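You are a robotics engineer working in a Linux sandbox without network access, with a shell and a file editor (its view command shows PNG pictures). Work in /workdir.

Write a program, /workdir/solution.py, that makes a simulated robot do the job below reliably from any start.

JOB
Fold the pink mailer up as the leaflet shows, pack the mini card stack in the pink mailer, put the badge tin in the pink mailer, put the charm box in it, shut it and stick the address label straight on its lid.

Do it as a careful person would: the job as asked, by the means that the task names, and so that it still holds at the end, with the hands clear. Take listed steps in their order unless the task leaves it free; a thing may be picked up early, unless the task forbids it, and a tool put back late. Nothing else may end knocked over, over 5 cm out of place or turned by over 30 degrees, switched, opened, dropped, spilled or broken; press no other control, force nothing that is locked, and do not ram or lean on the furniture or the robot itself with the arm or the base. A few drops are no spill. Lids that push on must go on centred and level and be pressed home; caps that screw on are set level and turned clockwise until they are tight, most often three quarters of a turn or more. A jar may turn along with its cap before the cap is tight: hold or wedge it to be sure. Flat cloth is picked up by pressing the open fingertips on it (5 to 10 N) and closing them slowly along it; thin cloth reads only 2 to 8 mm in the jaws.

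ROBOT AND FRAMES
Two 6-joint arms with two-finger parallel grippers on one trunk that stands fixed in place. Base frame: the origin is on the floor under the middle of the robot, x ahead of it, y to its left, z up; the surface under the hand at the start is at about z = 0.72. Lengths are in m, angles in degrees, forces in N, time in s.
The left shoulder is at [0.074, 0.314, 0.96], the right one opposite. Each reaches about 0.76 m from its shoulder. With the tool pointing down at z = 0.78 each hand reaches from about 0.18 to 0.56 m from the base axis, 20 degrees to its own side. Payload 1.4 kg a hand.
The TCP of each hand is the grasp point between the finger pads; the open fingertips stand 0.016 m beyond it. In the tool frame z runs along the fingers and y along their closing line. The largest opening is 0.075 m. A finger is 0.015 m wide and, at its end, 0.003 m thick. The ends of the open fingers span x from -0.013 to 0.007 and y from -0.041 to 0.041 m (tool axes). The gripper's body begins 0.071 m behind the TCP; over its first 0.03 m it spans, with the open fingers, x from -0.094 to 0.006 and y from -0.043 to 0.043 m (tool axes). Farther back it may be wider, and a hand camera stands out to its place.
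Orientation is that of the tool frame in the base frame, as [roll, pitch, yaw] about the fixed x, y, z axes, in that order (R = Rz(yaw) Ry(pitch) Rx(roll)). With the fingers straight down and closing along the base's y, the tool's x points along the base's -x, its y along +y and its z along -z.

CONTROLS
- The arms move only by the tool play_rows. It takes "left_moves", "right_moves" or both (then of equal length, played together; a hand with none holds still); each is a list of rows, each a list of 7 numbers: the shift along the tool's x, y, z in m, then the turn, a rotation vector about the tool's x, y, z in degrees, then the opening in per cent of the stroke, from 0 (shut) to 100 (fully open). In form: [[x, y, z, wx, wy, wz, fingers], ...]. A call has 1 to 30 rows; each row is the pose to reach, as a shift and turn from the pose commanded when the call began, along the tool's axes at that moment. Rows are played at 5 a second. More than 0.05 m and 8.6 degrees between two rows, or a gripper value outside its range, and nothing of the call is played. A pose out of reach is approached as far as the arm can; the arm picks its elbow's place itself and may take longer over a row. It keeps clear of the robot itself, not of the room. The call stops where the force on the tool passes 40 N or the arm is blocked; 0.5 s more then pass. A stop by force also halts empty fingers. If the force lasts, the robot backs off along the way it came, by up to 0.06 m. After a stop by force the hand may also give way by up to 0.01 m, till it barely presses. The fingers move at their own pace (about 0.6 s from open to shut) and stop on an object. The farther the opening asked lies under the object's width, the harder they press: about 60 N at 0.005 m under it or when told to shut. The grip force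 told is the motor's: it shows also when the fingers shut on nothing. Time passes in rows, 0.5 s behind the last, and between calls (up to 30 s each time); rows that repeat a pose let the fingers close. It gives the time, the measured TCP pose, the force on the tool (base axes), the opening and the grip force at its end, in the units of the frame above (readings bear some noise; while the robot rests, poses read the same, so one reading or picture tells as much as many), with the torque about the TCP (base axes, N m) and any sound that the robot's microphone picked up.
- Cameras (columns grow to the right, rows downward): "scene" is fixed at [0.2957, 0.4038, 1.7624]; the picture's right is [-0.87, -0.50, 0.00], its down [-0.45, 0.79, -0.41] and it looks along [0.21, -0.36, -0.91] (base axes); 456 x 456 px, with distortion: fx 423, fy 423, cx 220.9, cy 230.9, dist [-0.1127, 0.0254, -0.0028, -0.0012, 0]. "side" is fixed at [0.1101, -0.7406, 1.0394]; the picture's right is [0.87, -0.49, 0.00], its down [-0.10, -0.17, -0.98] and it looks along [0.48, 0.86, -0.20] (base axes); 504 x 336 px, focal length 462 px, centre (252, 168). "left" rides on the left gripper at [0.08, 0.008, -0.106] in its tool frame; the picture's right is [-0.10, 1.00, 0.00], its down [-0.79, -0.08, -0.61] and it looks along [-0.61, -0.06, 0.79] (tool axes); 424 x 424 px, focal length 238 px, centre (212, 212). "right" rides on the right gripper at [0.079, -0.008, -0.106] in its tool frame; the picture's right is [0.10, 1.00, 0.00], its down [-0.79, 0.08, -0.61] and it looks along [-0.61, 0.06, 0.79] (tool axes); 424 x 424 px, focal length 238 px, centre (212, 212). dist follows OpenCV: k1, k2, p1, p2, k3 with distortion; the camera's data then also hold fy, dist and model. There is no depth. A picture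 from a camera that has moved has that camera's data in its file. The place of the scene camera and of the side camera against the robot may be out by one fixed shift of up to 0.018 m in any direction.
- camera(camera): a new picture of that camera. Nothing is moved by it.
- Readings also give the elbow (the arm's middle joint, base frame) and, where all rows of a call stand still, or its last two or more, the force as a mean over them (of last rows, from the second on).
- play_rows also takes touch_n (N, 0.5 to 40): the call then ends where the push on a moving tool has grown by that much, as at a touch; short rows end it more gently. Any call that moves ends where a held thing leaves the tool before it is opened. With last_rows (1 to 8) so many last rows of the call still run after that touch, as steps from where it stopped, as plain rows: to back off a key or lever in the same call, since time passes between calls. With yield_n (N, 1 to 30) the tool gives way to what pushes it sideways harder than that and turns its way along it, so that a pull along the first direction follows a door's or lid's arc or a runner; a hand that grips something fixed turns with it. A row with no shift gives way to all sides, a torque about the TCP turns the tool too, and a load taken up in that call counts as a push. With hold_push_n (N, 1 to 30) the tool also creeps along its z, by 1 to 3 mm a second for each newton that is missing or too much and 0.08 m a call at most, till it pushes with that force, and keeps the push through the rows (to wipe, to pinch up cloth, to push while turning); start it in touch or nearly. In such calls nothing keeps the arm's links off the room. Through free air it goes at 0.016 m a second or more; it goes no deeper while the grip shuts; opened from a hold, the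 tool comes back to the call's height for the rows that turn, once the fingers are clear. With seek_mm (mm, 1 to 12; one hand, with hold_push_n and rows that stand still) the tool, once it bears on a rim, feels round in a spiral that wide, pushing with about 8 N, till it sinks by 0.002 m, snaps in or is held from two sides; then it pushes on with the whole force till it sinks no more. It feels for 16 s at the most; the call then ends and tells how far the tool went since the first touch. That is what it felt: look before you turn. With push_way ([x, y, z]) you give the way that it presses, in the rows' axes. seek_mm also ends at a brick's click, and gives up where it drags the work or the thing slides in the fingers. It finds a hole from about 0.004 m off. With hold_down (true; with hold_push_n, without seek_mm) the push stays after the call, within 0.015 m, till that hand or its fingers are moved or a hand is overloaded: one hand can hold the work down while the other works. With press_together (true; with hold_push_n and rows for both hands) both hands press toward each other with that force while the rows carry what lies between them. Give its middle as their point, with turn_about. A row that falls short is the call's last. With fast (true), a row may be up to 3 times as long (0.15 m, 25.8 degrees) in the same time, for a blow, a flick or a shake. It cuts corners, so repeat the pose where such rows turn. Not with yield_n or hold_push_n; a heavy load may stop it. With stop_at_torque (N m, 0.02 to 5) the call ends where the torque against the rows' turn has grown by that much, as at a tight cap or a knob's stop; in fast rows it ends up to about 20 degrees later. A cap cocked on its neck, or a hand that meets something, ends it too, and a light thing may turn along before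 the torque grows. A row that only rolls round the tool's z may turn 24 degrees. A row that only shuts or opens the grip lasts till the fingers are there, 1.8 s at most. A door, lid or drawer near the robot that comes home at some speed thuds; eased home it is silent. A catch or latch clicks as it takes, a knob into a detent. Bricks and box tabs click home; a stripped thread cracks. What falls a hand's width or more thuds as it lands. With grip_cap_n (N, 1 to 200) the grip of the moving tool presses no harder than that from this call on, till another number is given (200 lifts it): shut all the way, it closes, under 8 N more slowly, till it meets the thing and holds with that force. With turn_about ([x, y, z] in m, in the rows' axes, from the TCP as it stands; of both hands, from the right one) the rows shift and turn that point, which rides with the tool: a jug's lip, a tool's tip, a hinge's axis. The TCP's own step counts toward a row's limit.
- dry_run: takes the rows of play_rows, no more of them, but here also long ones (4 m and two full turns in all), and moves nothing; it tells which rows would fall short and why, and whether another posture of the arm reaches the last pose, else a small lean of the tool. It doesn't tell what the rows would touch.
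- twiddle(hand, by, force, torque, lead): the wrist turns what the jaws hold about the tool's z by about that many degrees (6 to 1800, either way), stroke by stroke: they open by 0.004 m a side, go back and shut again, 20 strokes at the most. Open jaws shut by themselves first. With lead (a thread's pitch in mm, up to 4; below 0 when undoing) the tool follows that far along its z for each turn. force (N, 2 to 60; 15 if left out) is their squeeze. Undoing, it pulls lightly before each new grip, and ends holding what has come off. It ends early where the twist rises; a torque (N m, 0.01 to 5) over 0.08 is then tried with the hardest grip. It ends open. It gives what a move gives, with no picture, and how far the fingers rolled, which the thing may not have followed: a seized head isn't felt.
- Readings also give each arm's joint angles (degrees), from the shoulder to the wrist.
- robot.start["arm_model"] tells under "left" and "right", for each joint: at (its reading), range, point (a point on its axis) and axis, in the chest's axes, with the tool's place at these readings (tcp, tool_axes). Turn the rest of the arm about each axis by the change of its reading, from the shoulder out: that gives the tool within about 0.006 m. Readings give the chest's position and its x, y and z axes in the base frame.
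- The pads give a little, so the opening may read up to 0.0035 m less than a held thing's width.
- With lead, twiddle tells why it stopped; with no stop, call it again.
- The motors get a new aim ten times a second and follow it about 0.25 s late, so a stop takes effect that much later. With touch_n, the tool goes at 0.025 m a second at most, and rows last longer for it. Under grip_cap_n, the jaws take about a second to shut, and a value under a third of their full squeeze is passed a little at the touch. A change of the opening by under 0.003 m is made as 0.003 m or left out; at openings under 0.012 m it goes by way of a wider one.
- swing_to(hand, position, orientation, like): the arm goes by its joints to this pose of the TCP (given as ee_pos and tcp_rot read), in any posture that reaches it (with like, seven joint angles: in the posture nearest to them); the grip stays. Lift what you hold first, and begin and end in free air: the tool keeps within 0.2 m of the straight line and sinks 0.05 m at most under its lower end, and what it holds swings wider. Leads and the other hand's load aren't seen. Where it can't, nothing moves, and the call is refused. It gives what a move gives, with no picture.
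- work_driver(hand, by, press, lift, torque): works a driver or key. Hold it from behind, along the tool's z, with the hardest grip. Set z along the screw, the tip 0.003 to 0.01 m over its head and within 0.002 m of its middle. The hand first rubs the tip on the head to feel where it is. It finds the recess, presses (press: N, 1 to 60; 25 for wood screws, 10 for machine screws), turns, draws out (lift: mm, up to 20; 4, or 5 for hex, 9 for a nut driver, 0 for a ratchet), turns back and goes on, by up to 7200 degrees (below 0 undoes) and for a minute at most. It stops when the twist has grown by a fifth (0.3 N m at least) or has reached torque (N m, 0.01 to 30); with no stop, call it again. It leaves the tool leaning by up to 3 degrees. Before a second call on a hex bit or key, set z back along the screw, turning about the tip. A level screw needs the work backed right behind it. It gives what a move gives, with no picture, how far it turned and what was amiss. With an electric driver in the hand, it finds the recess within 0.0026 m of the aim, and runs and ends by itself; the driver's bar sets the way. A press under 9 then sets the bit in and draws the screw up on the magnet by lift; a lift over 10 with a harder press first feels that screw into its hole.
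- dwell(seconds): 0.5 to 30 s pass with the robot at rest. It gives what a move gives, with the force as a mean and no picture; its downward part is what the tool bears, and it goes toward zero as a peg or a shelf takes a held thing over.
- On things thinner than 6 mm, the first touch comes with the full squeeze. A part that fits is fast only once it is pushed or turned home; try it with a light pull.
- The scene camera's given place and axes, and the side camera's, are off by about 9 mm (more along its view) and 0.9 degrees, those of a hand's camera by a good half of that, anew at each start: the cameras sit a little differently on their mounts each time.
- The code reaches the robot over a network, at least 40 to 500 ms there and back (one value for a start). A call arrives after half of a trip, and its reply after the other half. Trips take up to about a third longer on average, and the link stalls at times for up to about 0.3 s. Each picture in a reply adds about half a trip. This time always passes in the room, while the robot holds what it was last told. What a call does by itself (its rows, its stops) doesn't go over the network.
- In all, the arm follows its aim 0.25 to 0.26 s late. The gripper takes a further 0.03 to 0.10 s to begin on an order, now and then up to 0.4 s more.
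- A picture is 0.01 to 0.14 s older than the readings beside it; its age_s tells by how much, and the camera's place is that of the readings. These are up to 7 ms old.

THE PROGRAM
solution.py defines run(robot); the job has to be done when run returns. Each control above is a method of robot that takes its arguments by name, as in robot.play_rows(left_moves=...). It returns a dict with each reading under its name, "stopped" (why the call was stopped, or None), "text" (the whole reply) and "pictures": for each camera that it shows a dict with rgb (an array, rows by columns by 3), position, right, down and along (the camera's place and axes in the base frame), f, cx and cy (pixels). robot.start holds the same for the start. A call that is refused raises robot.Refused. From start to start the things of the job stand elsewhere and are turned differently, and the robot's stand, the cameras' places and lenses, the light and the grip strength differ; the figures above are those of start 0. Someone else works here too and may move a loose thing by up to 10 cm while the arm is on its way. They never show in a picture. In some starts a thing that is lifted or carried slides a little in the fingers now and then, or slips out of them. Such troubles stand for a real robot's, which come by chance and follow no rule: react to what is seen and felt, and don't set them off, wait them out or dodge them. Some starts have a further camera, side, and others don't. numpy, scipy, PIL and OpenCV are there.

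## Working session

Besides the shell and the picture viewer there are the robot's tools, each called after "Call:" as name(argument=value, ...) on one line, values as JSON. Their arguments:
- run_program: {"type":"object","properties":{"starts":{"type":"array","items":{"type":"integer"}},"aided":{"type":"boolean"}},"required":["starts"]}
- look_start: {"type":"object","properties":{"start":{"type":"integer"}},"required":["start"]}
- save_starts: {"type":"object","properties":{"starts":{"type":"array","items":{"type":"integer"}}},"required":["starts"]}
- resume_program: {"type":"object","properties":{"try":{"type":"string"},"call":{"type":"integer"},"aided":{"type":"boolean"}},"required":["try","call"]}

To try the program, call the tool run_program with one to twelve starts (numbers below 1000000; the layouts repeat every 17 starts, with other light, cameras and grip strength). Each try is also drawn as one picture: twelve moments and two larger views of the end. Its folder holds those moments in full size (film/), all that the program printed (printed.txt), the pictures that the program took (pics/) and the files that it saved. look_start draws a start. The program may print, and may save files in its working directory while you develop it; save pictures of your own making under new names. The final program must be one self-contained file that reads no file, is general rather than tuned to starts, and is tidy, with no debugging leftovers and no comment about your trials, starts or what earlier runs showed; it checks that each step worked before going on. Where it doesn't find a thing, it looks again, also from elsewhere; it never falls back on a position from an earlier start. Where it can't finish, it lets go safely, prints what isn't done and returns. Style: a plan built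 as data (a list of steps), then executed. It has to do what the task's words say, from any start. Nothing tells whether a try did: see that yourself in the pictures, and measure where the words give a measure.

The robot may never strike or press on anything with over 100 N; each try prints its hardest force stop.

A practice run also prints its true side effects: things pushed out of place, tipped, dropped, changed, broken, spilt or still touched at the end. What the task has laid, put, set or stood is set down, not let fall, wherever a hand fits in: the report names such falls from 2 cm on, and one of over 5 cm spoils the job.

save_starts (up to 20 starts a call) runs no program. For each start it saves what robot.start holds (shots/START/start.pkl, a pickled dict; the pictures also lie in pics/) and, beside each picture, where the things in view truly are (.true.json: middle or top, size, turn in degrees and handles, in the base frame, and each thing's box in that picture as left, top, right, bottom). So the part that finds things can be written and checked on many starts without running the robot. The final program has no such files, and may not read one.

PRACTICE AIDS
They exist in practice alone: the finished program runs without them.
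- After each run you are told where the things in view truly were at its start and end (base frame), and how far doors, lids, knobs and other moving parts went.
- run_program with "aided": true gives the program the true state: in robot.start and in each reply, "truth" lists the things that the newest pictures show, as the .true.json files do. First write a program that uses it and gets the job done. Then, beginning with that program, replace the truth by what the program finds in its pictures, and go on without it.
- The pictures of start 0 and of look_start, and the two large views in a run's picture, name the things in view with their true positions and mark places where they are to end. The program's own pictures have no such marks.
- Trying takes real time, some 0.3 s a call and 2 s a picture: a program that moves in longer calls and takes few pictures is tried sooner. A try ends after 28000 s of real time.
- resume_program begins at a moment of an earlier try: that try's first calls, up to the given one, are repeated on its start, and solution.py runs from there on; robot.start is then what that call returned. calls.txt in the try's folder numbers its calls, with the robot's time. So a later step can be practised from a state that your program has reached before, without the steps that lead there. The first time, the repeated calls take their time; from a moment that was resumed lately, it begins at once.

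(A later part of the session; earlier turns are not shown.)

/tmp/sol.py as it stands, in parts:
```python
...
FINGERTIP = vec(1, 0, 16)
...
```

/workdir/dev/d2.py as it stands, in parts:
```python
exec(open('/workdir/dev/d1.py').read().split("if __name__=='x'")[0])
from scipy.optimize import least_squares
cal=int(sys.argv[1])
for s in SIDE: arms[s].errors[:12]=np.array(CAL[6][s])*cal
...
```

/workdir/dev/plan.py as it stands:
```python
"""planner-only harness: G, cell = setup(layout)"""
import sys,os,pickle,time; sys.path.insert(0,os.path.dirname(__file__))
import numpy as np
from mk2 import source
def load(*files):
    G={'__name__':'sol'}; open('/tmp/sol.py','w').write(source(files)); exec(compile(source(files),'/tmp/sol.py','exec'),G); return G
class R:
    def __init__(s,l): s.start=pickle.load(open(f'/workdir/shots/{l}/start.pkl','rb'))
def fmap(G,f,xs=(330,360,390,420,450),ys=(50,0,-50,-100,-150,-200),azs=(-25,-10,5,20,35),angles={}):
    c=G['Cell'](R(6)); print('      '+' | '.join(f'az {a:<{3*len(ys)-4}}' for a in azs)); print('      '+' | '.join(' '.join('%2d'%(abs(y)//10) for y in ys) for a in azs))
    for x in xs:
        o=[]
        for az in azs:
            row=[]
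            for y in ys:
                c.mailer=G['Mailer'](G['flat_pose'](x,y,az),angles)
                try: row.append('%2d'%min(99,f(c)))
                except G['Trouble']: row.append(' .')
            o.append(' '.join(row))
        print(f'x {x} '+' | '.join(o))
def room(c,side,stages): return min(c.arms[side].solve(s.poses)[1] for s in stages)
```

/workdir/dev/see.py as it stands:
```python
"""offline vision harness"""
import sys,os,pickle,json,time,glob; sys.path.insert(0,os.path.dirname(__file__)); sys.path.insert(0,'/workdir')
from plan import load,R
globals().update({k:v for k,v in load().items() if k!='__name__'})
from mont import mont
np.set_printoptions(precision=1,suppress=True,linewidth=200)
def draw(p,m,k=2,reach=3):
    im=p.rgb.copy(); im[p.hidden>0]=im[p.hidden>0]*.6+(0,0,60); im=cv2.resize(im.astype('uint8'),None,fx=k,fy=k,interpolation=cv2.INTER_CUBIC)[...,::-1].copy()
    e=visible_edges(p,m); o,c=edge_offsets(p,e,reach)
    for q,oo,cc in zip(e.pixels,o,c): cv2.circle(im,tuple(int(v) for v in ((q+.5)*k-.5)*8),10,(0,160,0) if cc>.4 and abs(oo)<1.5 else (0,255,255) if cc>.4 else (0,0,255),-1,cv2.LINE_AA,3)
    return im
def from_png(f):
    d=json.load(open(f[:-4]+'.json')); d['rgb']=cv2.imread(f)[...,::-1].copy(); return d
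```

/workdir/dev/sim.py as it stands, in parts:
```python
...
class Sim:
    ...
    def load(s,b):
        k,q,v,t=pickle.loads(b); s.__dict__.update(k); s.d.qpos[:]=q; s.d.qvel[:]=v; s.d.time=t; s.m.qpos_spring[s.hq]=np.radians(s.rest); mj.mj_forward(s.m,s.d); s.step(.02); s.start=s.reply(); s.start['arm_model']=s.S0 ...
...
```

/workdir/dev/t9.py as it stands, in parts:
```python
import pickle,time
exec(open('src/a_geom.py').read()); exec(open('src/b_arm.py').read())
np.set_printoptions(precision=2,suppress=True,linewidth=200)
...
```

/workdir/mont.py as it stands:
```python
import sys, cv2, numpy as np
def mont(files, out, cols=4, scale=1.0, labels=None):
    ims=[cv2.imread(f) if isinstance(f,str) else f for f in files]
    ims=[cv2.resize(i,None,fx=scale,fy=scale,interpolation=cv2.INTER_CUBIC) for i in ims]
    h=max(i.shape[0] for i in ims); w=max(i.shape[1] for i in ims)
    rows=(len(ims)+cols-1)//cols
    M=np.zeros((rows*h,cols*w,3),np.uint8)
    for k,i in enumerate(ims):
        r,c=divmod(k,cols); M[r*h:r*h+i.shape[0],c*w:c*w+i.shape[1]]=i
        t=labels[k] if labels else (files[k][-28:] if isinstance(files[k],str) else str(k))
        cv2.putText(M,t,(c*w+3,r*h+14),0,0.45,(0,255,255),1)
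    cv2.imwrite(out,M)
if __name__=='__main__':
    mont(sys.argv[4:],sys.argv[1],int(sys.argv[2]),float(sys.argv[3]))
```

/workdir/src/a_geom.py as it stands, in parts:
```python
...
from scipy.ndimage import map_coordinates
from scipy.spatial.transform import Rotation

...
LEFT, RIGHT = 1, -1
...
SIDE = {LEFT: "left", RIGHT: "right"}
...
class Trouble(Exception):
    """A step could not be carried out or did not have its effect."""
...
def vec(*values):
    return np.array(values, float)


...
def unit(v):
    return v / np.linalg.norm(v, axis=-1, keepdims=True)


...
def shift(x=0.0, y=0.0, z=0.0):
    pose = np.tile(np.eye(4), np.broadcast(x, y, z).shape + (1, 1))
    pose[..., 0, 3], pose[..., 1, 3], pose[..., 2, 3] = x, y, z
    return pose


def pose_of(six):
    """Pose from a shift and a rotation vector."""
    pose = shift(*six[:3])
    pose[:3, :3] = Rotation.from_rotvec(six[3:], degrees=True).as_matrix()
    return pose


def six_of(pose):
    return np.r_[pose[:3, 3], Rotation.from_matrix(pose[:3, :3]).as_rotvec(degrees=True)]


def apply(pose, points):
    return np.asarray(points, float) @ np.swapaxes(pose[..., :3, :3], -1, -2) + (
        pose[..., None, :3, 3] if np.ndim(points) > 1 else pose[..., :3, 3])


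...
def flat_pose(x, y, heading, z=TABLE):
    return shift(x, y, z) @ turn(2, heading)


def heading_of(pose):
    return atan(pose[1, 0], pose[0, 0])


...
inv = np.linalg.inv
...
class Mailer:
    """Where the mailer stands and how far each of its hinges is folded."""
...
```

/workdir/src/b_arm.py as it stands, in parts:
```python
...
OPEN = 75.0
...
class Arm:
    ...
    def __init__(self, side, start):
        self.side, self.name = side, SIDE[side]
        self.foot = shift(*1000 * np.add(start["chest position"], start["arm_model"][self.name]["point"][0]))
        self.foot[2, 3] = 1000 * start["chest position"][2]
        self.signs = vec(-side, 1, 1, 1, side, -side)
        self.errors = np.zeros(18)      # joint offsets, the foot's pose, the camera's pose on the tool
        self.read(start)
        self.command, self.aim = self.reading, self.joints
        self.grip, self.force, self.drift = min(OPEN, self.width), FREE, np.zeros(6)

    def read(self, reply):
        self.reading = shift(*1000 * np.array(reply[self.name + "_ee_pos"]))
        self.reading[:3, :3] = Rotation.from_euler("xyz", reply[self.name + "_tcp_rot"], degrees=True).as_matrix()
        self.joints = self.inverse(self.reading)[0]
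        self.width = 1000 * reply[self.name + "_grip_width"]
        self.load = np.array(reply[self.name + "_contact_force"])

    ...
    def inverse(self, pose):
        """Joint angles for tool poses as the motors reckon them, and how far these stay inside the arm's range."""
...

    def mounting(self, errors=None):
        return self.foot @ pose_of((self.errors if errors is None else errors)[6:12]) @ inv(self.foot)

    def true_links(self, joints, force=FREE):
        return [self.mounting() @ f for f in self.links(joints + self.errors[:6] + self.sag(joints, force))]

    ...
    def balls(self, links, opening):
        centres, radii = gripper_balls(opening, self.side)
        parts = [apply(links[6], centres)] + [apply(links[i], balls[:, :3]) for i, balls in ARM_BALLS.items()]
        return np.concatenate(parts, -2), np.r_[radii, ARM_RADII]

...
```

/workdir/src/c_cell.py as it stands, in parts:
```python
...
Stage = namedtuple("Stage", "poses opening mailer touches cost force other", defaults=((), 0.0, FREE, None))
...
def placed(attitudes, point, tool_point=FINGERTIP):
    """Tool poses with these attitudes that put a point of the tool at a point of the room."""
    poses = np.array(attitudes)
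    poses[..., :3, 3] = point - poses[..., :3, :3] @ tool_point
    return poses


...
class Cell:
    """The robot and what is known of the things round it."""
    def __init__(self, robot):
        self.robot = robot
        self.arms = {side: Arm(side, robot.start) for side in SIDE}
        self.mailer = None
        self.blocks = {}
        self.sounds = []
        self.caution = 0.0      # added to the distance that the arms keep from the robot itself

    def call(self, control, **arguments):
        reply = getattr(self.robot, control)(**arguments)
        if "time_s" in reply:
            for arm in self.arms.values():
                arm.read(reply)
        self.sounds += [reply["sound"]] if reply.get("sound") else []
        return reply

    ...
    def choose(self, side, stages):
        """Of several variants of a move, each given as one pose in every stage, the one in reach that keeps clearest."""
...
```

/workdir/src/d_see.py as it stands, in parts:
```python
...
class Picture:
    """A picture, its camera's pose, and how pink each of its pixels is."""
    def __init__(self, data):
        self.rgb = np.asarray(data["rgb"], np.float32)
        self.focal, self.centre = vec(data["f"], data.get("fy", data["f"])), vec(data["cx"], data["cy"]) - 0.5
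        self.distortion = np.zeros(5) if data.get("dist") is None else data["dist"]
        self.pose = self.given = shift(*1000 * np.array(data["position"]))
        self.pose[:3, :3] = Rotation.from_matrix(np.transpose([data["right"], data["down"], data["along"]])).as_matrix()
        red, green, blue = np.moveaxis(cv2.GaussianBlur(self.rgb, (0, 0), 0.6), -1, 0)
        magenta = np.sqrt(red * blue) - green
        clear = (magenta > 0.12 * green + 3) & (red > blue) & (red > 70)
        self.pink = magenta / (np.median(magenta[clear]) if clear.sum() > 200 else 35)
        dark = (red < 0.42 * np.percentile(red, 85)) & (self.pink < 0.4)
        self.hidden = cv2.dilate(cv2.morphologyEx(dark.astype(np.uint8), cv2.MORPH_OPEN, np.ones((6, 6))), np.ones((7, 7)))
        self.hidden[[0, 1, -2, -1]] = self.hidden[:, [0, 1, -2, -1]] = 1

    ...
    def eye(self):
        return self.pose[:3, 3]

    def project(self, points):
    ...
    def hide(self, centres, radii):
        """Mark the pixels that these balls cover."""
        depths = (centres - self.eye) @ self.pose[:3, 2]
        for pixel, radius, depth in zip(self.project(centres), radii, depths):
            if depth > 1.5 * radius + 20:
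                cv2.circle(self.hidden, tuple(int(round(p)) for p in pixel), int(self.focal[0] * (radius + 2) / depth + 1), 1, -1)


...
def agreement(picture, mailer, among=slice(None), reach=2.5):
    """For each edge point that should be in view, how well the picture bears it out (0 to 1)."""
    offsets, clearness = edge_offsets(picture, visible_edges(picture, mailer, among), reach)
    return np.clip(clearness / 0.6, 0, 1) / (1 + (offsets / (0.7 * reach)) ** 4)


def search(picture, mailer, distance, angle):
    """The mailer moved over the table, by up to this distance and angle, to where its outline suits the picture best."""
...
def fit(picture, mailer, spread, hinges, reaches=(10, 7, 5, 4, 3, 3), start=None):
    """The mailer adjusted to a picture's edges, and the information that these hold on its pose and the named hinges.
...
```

View /workdir/v/a.png

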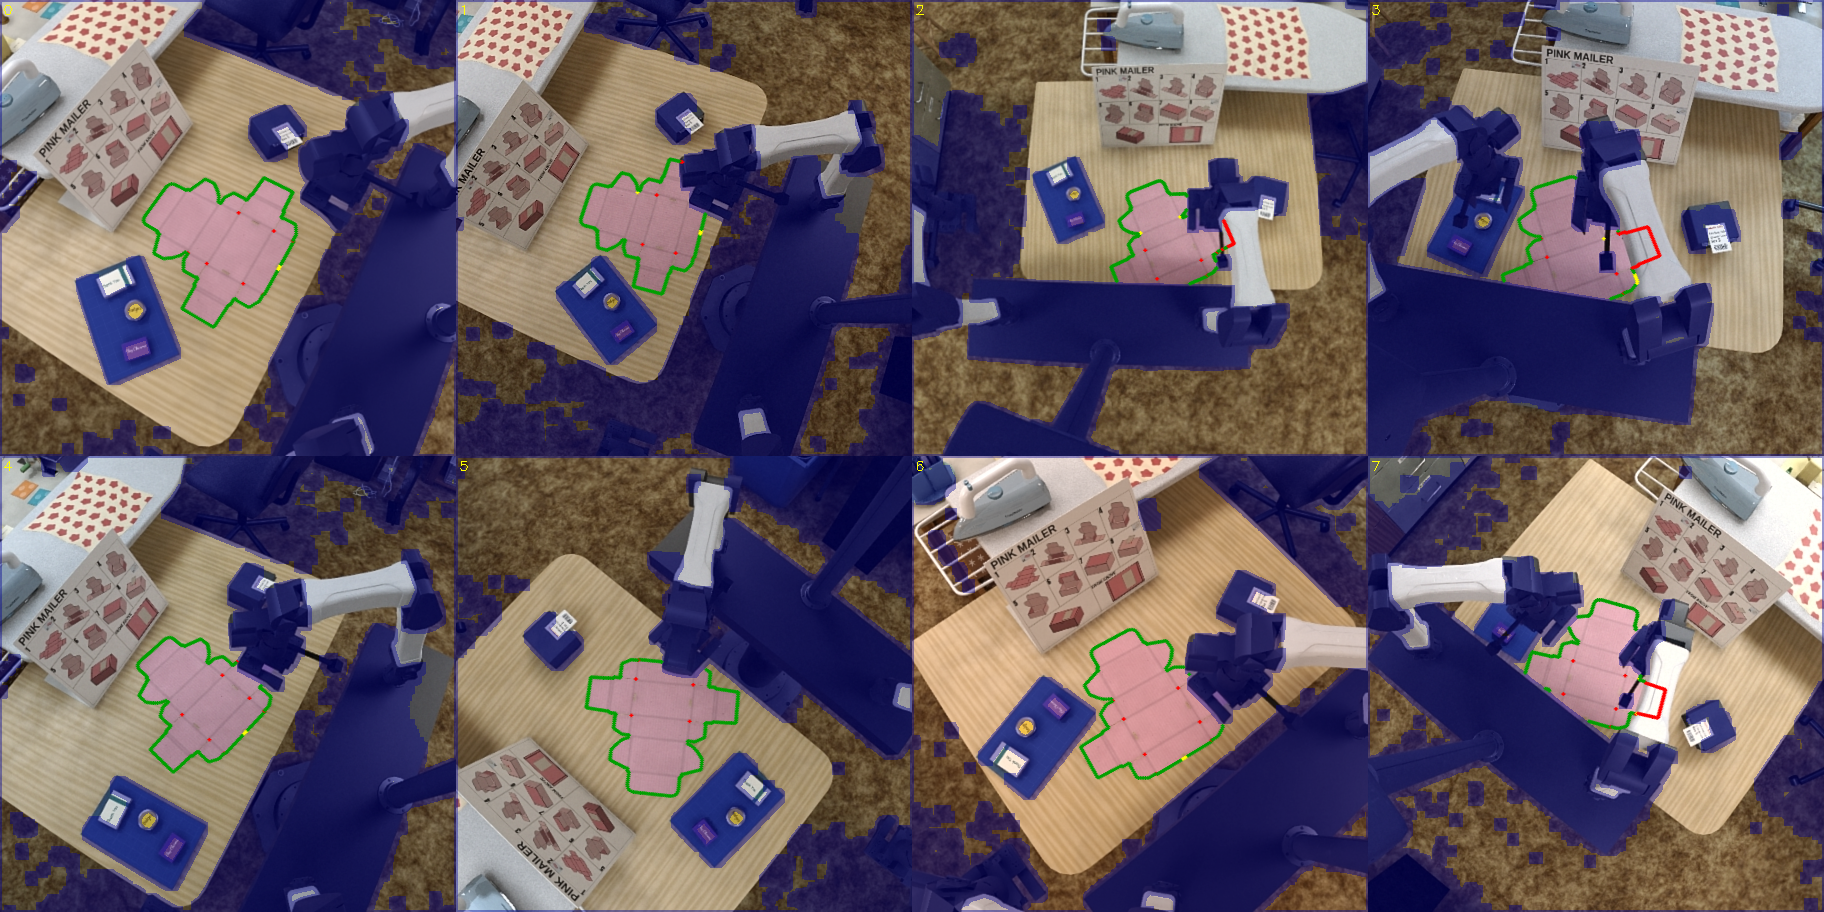

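```bash
cd /workdir && python3 - <<'E'
import re
p='src/b_arm.py'; s=open(p).read()
s=s.replace("""        self.read(start)
        self.command, self.aim""","""        self.read(start)
        self.lens = inv(self.reading) @ camera_pose(start["pictures"][self.name])
        self.command, self.aim""")
s=s.replace("""    def mounting(self, errors=None):
        return self.foot @ pose_of((self.errors if errors is None else errors)[6:12]) @ inv(self.foot)
""","""    def mounting(self):
        return self.foot @ pose_of(self.errors[6:12]) @ inv(self.foot)

    def true_lens(self):
        return shift(*self.errors[12:15]) @ self.lens @ pose_of(np.r_[0, 0, 0, self.errors[15:]])
""")
open(p,'w').write(s)
p='src/a_geom.py'; s=open(p).read()
s=s.replace('''def heading_of(pose):''','''def camera_pose(picture):
    pose = shift(*1000 * np.array(picture["position"]))
    pose[:3, :3] = Rotation.from_matrix(np.transpose([picture["right"], picture["down"], picture["along"]])).as_matrix()
    return pose


def heading_of(pose):''')
s=s.replace("from scipy.spatial","from scipy.optimize import least_squares\nfrom scipy.spatial")
open(p,'w').write(s)
p='src/c_cell.py'; s=open(p).read()
s=s.replace("""        self.blocks = {}
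""","""        self.blocks = {}
        self.scene_error = np.zeros(6)
""")
open(p,'w').write(s)
p='src/d_see.py'; s=open(p).read()
s=s.replace('''        self.pose = self.given = shift(*1000 * np.array(data["position"]))
        self.pose[:3, :3] = Rotation.from_matrix(np.transpose([data["right"], data["down"], data["along"]])).as_matrix()
''','''        self.pose = self.given = camera_pose(data)
''')
s+='''

# ---------------------------------------------------------------- calibrating

ARM_SPREAD = np.repeat(vec(2, 2, 10, 1, 6, 0.6), 3)
SCENE_SPREAD = np.repeat(vec(14, 1.0), 3)
HAND_JITTER = np.repeat(vec(0.7, 0.2), 3)
SEEN_FINGERTIPS = vec((4.7, -39.2, 14.8), (4.7, 39.2, 14.8))
LINE_OF_SIGHT = unit(vec(-0.3, 0, 1))
Sighting = namedtuple("Sighting", "side picture joints mailer weight")


def photograph(cell, side=None):
    """A picture of one hand's camera or of the scene camera, with the camera's calibrated pose and the arms marked."""
    name = SIDE.get(side, "scene")
    picture = Picture(cell.call("camera", camera=name)["pictures"][name])
    if side:
        arm = cell.arms[side]
        arm.joints = arm.inverse(picture.given @ inv(arm.lens))[0]
        picture.pose = arm.pose @ arm.true_lens()
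    else:
        picture.pose = picture.given @ pose_of(cell.scene_error)
    for other in set(SIDE) - {side}:
        arm = cell.arms[other]
        links = arm.true_links(arm.joints)
        picture.hide(*arm.balls(links, arm.width))
        for a, b in zip(links[1:3], links[2:4]):
            picture.hide(np.linspace(a[:3, 3], b[:3, 3], 10), np.full(10, 35))
    return picture


def viewing(cell, side, point, distances, attitudes, cost=0.0):
    """The best of the poses in which a hand's camera sees a point from one of these distances, clear of the fingers."""
    lens = cell.arms[side].lens[:3, 3]
    poses = np.concatenate([placed(attitudes, point, lens + distance * LINE_OF_SIGHT) for distance in distances])
    cost = (cost + np.zeros((len(distances), len(attitudes))) + np.arange(len(distances))[:, None]).ravel()
    return cell.choose(side, [Stage(poses, OPEN, cell.mailer, (), cost), Stage(shift(z=-35) @ poses, OPEN, cell.mailer)])[0].poses


def fingertip_pixels(pictures, arm):
    """Where the open fingers end in a hand's pictures; they are what stays dark in all of them."""
    light = np.percentile([picture.rgb.max(2) for picture in pictures], 75, axis=0).astype(np.float32)
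    found = []
    for u, v in pictures[0].project(apply(pictures[0].pose @ inv(arm.lens), SEEN_FINGERTIPS)).astype(int) - 45:
        window = cv2.resize(light[v:v + 100, u:u + 90], None, fx=4, fy=4)
        labels = cv2.connectedComponents((window < (np.percentile(window, 2) + np.median(window[:200])) / 2).astype(np.uint8))[1]
        rows, columns = np.nonzero(labels == np.bincount(labels[-1], minlength=2)[1:].argmax() + 1)
        if not len(rows) or rows.min() == 0:
            raise Trouble(f"the {arm.name} hand's fingertips are not seen")
        found.append((u + (columns[rows < rows.min() + 5].mean() + 0.5) / 4 - 0.5, v + rows.min() / 4 - 0.5))
    return np.array(found)


def sight(cell, side):
    """How the flat mailer lies before a camera, and how much that finding counts; None if it is not made out."""
    picture = photograph(cell, side)
    mailer, information = fit(picture, cell.mailer, (40, 40, 20, 4, 4, 8), {}, (16, 12, 9, 6, 4, 3, 2, 2), search(picture, cell.mailer, 42, 9))
    borne_out = agreement(picture, mailer)
    if borne_out.sum() < 35 or borne_out.mean() < 0.7:
        return None
    doubt = inv(information + 1e-4 * np.eye(6))
    if side:
        tool = inv(mailer.pose) @ cell.arms[side].pose
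        lever = np.transpose([six_of(tool @ pose_of(step) @ inv(tool)) for step in np.diag(HAND_JITTER)])
        doubt += lever @ lever.T
    return Sighting(side, picture, side and cell.arms[side].joints, inv(picture.pose) @ mailer.pose, inv(np.linalg.cholesky(doubt)))


def explain(cell, sightings, fingertips):
    """Adjust the arms, the cameras and the mailer's place to all sightings; tells how badly each is then met."""
    def misfits(values):
        cell.arms[LEFT].errors, cell.arms[RIGHT].errors, cell.scene_error, place = np.split(values, (18, 36, 42))
        cell.mailer = Mailer(flat_pose(*place))
        cameras = {None: iter([s.picture.given @ pose_of(cell.scene_error) for s in sightings if not s.side])}
        for side in {s.side for s in sightings} - {None}:
            arm = cell.arms[side]
            cameras[side] = iter(arm.true_links(np.array([s.joints for s in sightings if s.side == side]))[-1] @ arm.true_lens())
        parts = [s.weight @ six_of(inv(next(cameras[s.side]) @ s.mailer) @ cell.mailer.pose) for s in sightings]
        for side, (picture, pixels) in fingertips.items():
            seen = picture.project(apply(picture.pose @ inv(cell.arms[side].true_lens()), SEEN_FINGERTIPS))
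            parts.append((seen - pixels).ravel() / 0.5)
        return np.concatenate(parts + [values[:42] / np.r_[ARM_SPREAD, ARM_SPREAD, SCENE_SPREAD]])

    start = np.r_[cell.arms[LEFT].errors, cell.arms[RIGHT].errors, cell.scene_error, cell.mailer.pose[:2, 3], heading_of(cell.mailer.pose)]
    best = least_squares(misfits, start, loss="soft_l1", f_scale=2.5, x_scale="jac", max_nfev=8).x
    return np.linalg.norm(misfits(best)[:6 * len(sightings)].reshape(-1, 6), axis=1)
'''
open(p,'w').write(s)
E
cat > dev/s2.py <<'E'
from see import *
class Fake:
    def __init__(s,st): s.start=R(6).start; s.data=None
    def camera(s,camera): return {'pictures':{camera:s.data}}
for st in map(int,sys.argv[1:]):
    log=pickle.load(open(f'runs/023_start{st}/log.pkl','rb')); rb=Fake(st); c=Cell(rb); S=[]; ims=[]; P={1:[],-1:[]}; t0=time.time(); rb.data=None
    for name,k,r,cmd in log:
        if name!='camera':
            if 'time_s' in r:
                for a in c.arms.values(): a.read(r)
            continue
        cam=k['camera']; rb.data=r['pictures'][cam]; side={'left':1,'right':-1}.get(cam)
        if cam=='side': continue
        if c.mailer is None: c.mailer=search(photograph(c),Mailer(flat_pose(360,-90,0)),190,45)
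        s=sight(c,side)
        if side and c.arms[side].width>70: P[side].append(photograph(c,side))
        if s is None: print('none',cam,end=' '); continue
        d=six_of(inv(c.mailer.pose)@s.picture.pose@s.mailer); S.append(s); print('%s%.0f'%(cam[0],np.linalg.norm(d[:3])),end=' ')
        ims.append(draw(s.picture,Mailer(s.picture.pose@s.mailer),1))
        if len(S)>1: e=explain(c,S,{})
    F={k:(P[k][0],fingertip_pixels(P[k],c.arms[k])) for k in P}; e=explain(c,S,F); e=explain(c,S,F)
    print('\n',st,e,'\n L',c.arms[1].errors,'\n R',c.arms[-1].errors,'\n',c.scene_error,c.mailer.pose[:2,3],heading_of(c.mailer.pose),time.time()-t0)
mont(ims[1:25:3],'v/a.png',4)
E
python3 dev/s2.py 6 23 40
```

```text
s16 l22 l6 l8 l2 l1 l3 l2 l1 l2 l12 l15 l2 l2 l2 l2 l2 l1 l0 r14 r5 r5 r4 r5 r3 r2 r2 r2 r1 r1 r3 r1 r2 r1 r1 r2 r2 
 6 [ 0.2  1.5  1.4  1.4  2.   1.5  1.6  1.9  2.2  0.8 15.  17.4  2.1  2.   1.7  1.4  1.4  0.6  0.5  1.3  2.9  1.8  1.8  1.6  1.8  2.2  2.4  2.2  2.2  1.7  1.6  1.3  3.   1.5  1.5  1.4  1.3] 
 L [-0.2  0.6  0.1  3.1 -0.2  1.8  3.4  0.9 -3.9 -0.1 -1.1  0.1  0.1  1.2  4.7  0.5 -0.1 -0.1] 
 R [-0.5  0.2  0.2  1.1 -2.  -2.6 -2.4  2.  -3.2  0.1 -0.9 -0.1 -4.8  1.5  7.2  0.8  0.3 -0.1] 
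 [ 5.8  2.1 14.1 -0.3  0.3 -0.5] [368.   36.5] -7.436225981618238 20.879709720611572
s14 l40 l16 l7 l3 l2 l3 l2 l1 l2 l15 l13 l3 l3 l2 l2 l2 l2 l1 r7 r5 r2 r5 r4 r3 r2 r3 r2 r2 r2 r3 r1 r2 r2 r1 r2 r2 
 23 [ 0.3  1.5  1.3  1.3  3.   2.6  1.5  1.7  2.7  1.  19.  13.7  1.9  1.8  1.6  1.2  1.1  0.7  0.6  1.7  3.6  1.7  1.9  1.2  1.8  2.4  2.8  2.   2.   1.7  2.3  1.2  3.7  1.6  1.3  1.1  1.5] 
 L [-0.5  0.6  0.1  2.9 -0.2  1.7  4.  -0.5 -3.3 -0.1 -1.   0.1  7.9 -9.2  2.2  0.1 -0.   0.5] 
 R [-0.4  0.2 -0.1  1.3 -2.1 -2.8 -0.9  2.7 -3.3  0.  -0.8 -0.1 -2.3 -3.9 -2.9 -0.1  0.1 -0.2] 
 [ 7.4  4.6 12.  -0.3  0.6 -0.3] [370.2  37.4] -7.152631372300956 19.824746131896973
s4 l21 l7 l7 l2 l2 l2 l2 l1 l2 l10 l16 l2 l2 l2 none left l3 l1 l1 r6 r6 r3 r2 r5 r2 r2 r2 r1 r1 r1 r2 r1 r2 r1 r2 r2 r2 
 40 [ 0.5  1.5  1.5  1.3  2.3  3.1  1.4  1.9  2.6  1.2 12.3 18.   2.1  2.3  1.8  1.4  0.6  0.5  1.2  2.6  1.7  1.6  1.6  1.9  2.1  2.   1.9  1.8  1.3  1.5  1.5  3.1  1.7  1.4  1.4  1.5] 
 L [-0.3  0.4  0.2  3.  -0.1  1.9  6.1 -1.  -4.2 -0.2 -1.   0.1  1.5  1.3  3.9 -0.7  0.2 -0.1] 
 R [-0.4  0.2  0.1  1.2 -2.  -2.7 -0.9  1.5 -3.3  0.1 -1.  -0.1 -3.4 -7.2  2.9 -0.3 -0.1 -0.5] 
 [ 7.9  7.   0.5 -0.2  0.2 -0.3] [371.2  35.7] -7.3120490097402975 20.833720922470093
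```

```bash
cd /workdir && cat >> dev/s2.py <<'E'
for s in S[1:]:
    a=c.arms[s.side]; T=a.true_links(s.joints)[-1]; cam=T@a.true_lens(); seen=cam@s.mailer; D=c.mailer.pose@inv(seen)
    print(SIDE[s.side][0],s.joints.round(0),T[:3,3].round(0),'tip err',apply(D@T,FINGERTIP)-apply(T,FINGERTIP),six_of(D)[3:])
for name,k,r,cmd in log:
    if name!='camera' and (r.get('stopped') or any('reach' in x for x in r)): print(name,r.get('stopped'),r['time_s'])
print([ (t['centre'],t['yaw']) for name,k,r,cmd in log for t in r.get('truth',[]) if t['name']=='pink mailer'][::12])
E
python3 dev/s2.py 6 | tail -40
```

```text
 L [-0.2  0.6  0.1  3.1 -0.2  1.8  3.4  0.9 -3.9 -0.1 -1.1  0.1  0.1  1.2  4.7  0.5 -0.1 -0.1] 
 R [-0.5  0.2  0.2  1.1 -2.  -2.6 -2.4  2.  -3.2  0.1 -0.9 -0.1 -4.8  1.5  7.2  0.8  0.3 -0.1] 
 [ 5.8  2.1 14.1 -0.3  0.3 -0.5] [368.   36.5] -7.436225981618238 20.48006558418274
l [ 40.  16. 121.  15.  79. -79.] [375.  58. 845.] tip err [ 0.7  1.4 -0.5] [-0.1 -0.1  0. ]
l [ 34.  17. 123.  -4.  77. -49.] [419.  57. 853.] tip err [ 1.  -0.4  0.1] [-0.1 -0.  -0.5]
l [ 48.  38.  90.  51.  89. -38.] [327.  48. 817.] tip err [-0.4  1.7 -0.7] [-0.1  0.  -0.1]
l [ 13.  51.  81.  38.  47. -21.] [457. 103. 797.] tip err [-0.2  1.3  0.7] [-0.1 -0.1  0.1]
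l [ 36.  42.  78.  60.  90. -11.] [372.  84. 843.] tip err [-0.6  0.8 -0.8] [-0.  -0.  -0.1]
l [ 25.  12. 119.  42.  78.  16.] [287. 144. 861.] tip err [-0.5 -0.5 -0.4] [-0.   0.1 -0.2]
l [34. 38. 95. 46. 90. 35.] [343.  83. 800.] tip err [ 0.5  1.4 -0.3] [-0.   0.1  0.1]
l [-2. 57. 78. 54. 46. 41.] [459. 178. 808.] tip err [-0.4  0.9  1.2] [ 0.1 -0.1  0.1]
l [ -4.  42. 115.  40.  47.  42.] [331. 186. 796.] tip err [ 0.1 -0.6  0.3] [0.  0.1 0. ]
l [11. 68. 41. 74. 60. 44.] [499. 102. 834.] tip err [-8.9  2.1 -5. ] [0.2 1.3 0. ]
l [36. 48. 75. 57. 90. 68.] [383.  21. 808.] tip err [ 7.6 -5.5  6.5] [-1.  -1.4 -0.1]
l [  1.  -9. 149.  20.  69.  72.] [293. 197. 860.] tip err [ 1.3 -0.6 -0.2] [-0.   0.1 -0.2]
l [-11.  38. 118.  21.  46.  75.] [411. 220. 802.] tip err [ 0.2 -1.2  1.2] [ 0.3 -0.1 -0.1]
l [ 19.   5. 134.  34.  76.  77.] [276. 141. 849.] tip err [1.1 0.5 0.1] [-0.1  0.2  0.2]
l [  9.  32. 130.   8.  46. 111.] [365. 111. 802.] tip err [-0.2 -0.4  0.8] [ 0.1 -0.2 -0.2]
l [ 23.  14. 119.  49.  90. 114.] [327. 144. 851.] tip err [-0.4 -0.3 -0.5] [0.4 0.2 0.1]
l [-18.  11. 100.  69.  90. -18.] [308. 395. 944.] tip err [ 0.4 -0.1 -0.3] [ 0.   0.1 -0.1]
l [-18.  11. 100.  69.  90. -18.] [308. 395. 945.] tip err [ 0.4  0.1 -0.1] [ 0.   0.1 -0.1]
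r [ 62.  55.  59.  56. 118. -96.] [408. 103. 857.] tip err [-0.3 -0.1  0.5] [ 0.3 -0.1  0.1]
r [ 41.  46.  70.  51.  83. -74.] [445.   4. 841.] tip err [ 0.7 -1.7 -1.2] [-0.1 -0.1 -0.1]
r [ 49.  42.  94.  24.  69. -69.] [351.  71. 783.] tip err [ 0.6 -1.3 -0.7] [ 0.2  0.1 -0. ]
r [ 42.  25. 100.  42.  80. -55.] [347. -44. 856.] tip err [-0.3  1.  -0.8] [ 0.1 -0.1  0.2]
r [ 60.  47.  72.  66. 119. -54.] [358.   1. 870.] tip err [ 0.8 -0.9  0.4] [-0.  -0.1 -0. ]
r [ 43.  16. 130.  11.  72. -53.] [298. -55. 806.] tip err [-0.4  1.2 -0.1] [ 0.1 -0.1  0.2]
r [ 44.  48.  61.  71.  90. -41.] [386. -18. 869.] tip err [ 0.6 -1.5 -0.5] [-0.  -0.1 -0.1]
r [ 66.  24. 118.  17. 130. -32.] [313. -31. 850.] tip err [ 1.2 -1.2 -0.2] [ 0.2 -0.  -0.1]
r [ 38.  16. 138. -17.  86. -28.] [368. -68. 814.] tip err [0.2 1.4 0.5] [ 0.1 -0.1  0.1]
r [ 16.  27. 117.  35.  60. -17.] [ 315. -152.  804.] tip err [-1.2  0.6  0.9] [-0.  -0.1  0.1]
r [ 65.  40.  85.  43. 117.  -4.] [307.  48. 836.] tip err [-0.8 -0.3  0.1] [ 0.3 -0.   0.2]
r [40. 52. 67. 46. 84.  2.] [416.  22. 806.] tip err [ 0.4 -1.7 -0.3] [ 0.2 -0.1 -0. ]
r [17. 38. 87. 58. 76.  4.] [ 385. -153.  844.] tip err [-0.3 -0.4  0.2] [-0.1 -0.1 -0.2]
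r [43. 64. 43. 57. 90.  6.] [441.  57. 812.] tip err [-2.2 -0.2 -0.3] [0.3 0.  0.2]
r [ 4. 65. 48. 73. 46. 18.] [ 490. -144.  852.] tip err [-1.2  0.3  0.3] [-0.1 -0.2 -0.1]
r [ 42.  24. 118.  24.  86. 109.] [305.   1. 812.] tip err [0.5 0.7 0. ] [ 0.2  0.  -0.1]
r [-18.  11. 100.  69.  90. -18.] [ 312. -393.  944.] tip err [0.7 0.2 3.4] [-0.3  0.2  0.2]
r [-18.  11. 100.  69.  90. -18.] [ 312. -393.  944.] tip err [0.8 0.  3. ] [-0.3  0.2  0.2]
[([0.379, 0.035, 0.721], -98.0), ([0.379, 0.035, 0.721], -98.0), ([0.379, 0.035, 0.721], -98.0), ([0.379, 0.035, 0.721], -98.0), ([0.379, 0.035, 0.721], -98.0), ([0.379, 0.035, 0.721], -98.0), ([0.379, 0.035, 0.721], -98.0)]
```

```bash
cd /workdir && cat > dev/s3.py <<'E'
from see import *
for st in (6,23):
  log=pickle.load(open(f'runs/023_start{st}/log.pkl','rb')); c=Cell(R(6)); n=0
  for name,k,r,cmd in log:
    if name!='camera':
        last=name,r.get('time_s')
        if 'time_s' in r:
            for a in c.arms.values(): a.read(r)
    elif k['camera']=='left':
        d=r['pictures']['left']; a=c.arms[1]; n+=1
        if 8<n<14: print(n,last,d['age_s'],six_of(inv(a.reading)@camera_pose(d)@inv(a.lens)),a.joints,a.load)
E
python3 dev/s3.py; python3 mont.py v/a.png 3 1.3 runs/023_start6/pics/0{24,26,28}_left.png
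```

```text
9 ('swing_to', 20.2) 0.04 [ 1.8  1.4  1.  -0.1  0.2 -0.1] [ -4.4  42.4 114.3  40.   47.   41.6] [ 2.6  0.8 -1.5]
10 ('swing_to', 22.5) 0.046 [ 2.1  1.3  1.9 -0.4  0.5 -0.3] [11.2 68.  40.4 73.3 59.5 43.6] [-9.7  1.1 -0.6]
11 ('swing_to', 24.5) 0.045 [-0.3 -1.5  0.1  0.4 -0.5  0.1] [35.8 48.3 74.8 57.8 89.4 68.1] [ 4.9 -4.2 -0.5]
12 ('swing_to', 26.8) 0.031 [ 0.5  0.1 -0.1 -0.   0.   0. ] [  1.2  -8.7 148.5  19.9  68.8  71.5] [2.9 0.  0.2]
13 ('swing_to', 28.9) 0.047 [ 0.6  0.3  0.3 -0.   0.  -0.3] [-11.1  38.3 117.6  21.5  45.9  75.1] [-1.8 -1.6  1.5]
9 ('swing_to', 14.6) 0.025 [ 0.8  0.9  0.2 -0.1  0.1 -0.1] [ -4.5  42.6 114.4  39.8  46.9  41.6] [ 1.7  0.5 -0.2]
10 ('swing_to', 16.4) 0.04 [ 0.6  0.9  0.1 -0.2  0.2 -0.2] [11.3 67.4 41.7 72.4 59.6 44. ] [-8.2  1.8 -0.7]
11 ('swing_to', 17.8) 0.047 [-0.8 -0.9  0.1  0.2 -0.2 -0. ] [35.9 48.1 74.9 57.8 89.6 68.3] [ 4.  -2.9 -0.8]
12 ('swing_to', 19.8) 0.02 [-0.1 -0.5 -0.3  0.1  0.1 -0.1] [  1.3  -8.7 148.8  19.3  68.5  71.6] [ 2.   0.3 -0.2]
13 ('swing_to', 21.3) 0.017 [ 0.  -1.4  0.3  0.   0.1  0. ] [-11.2  38.5 117.4  21.9  45.8  75.1] [-4.  -1.9  1. ]
```

```bash
cd /workdir && sed -i "s/^mont(ims.*/mont([draw(s.picture,Mailer(s.picture.pose@s.mailer),2) for s in S[10:12]],'v\/a.png',2)/" dev/s2.py && python3 dev/s2.py 6 >/dev/null; grep -n "" runs/023_start6/calls.txt | sed -n 20,36p; grep -n "def run" -A32 runs/023_start6/solution.py | cut -c1-200
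```

```text
20:20 20.2 s swing_to
21:21 20.5 s camera
22:22 22.5 s swing_to
23:23 22.9 s camera
24:24 24.5 s swing_to
25:25 24.8 s camera
26:26 26.8 s swing_to
27:27 27.1 s camera
28:28 28.9 s swing_to
29:29 29.2 s camera
30:30 30.8 s swing_to
31:31 31.1 s camera
32:32 32.6 s swing_to
33:33 33.0 s camera
34:34 34.4 s swing_to
35:35 34.8 s camera
36:36 36.8 s swing_to
167:def run(robot):
168-    b=Bot2(robot)
169-    for h in('left','right'): b.swing(h,*PARK[h])
170-    b.pic('scene')
171-    for h in('left','right'):
172-        for v in POSES[h]:
173-            try: b.swing(h,A(*v[:3]),aimR(*v[3:]))
174-            except robot.Refused as e: say('refused',h,v); continue
175-            b.pic(h)
176-        b.swing(h,*PARK[h]); b.go(h,g=0,hold=3); b.pic(h); b.go(h,g=50,hold=3); b.pic(h)
177-    b.save()
```

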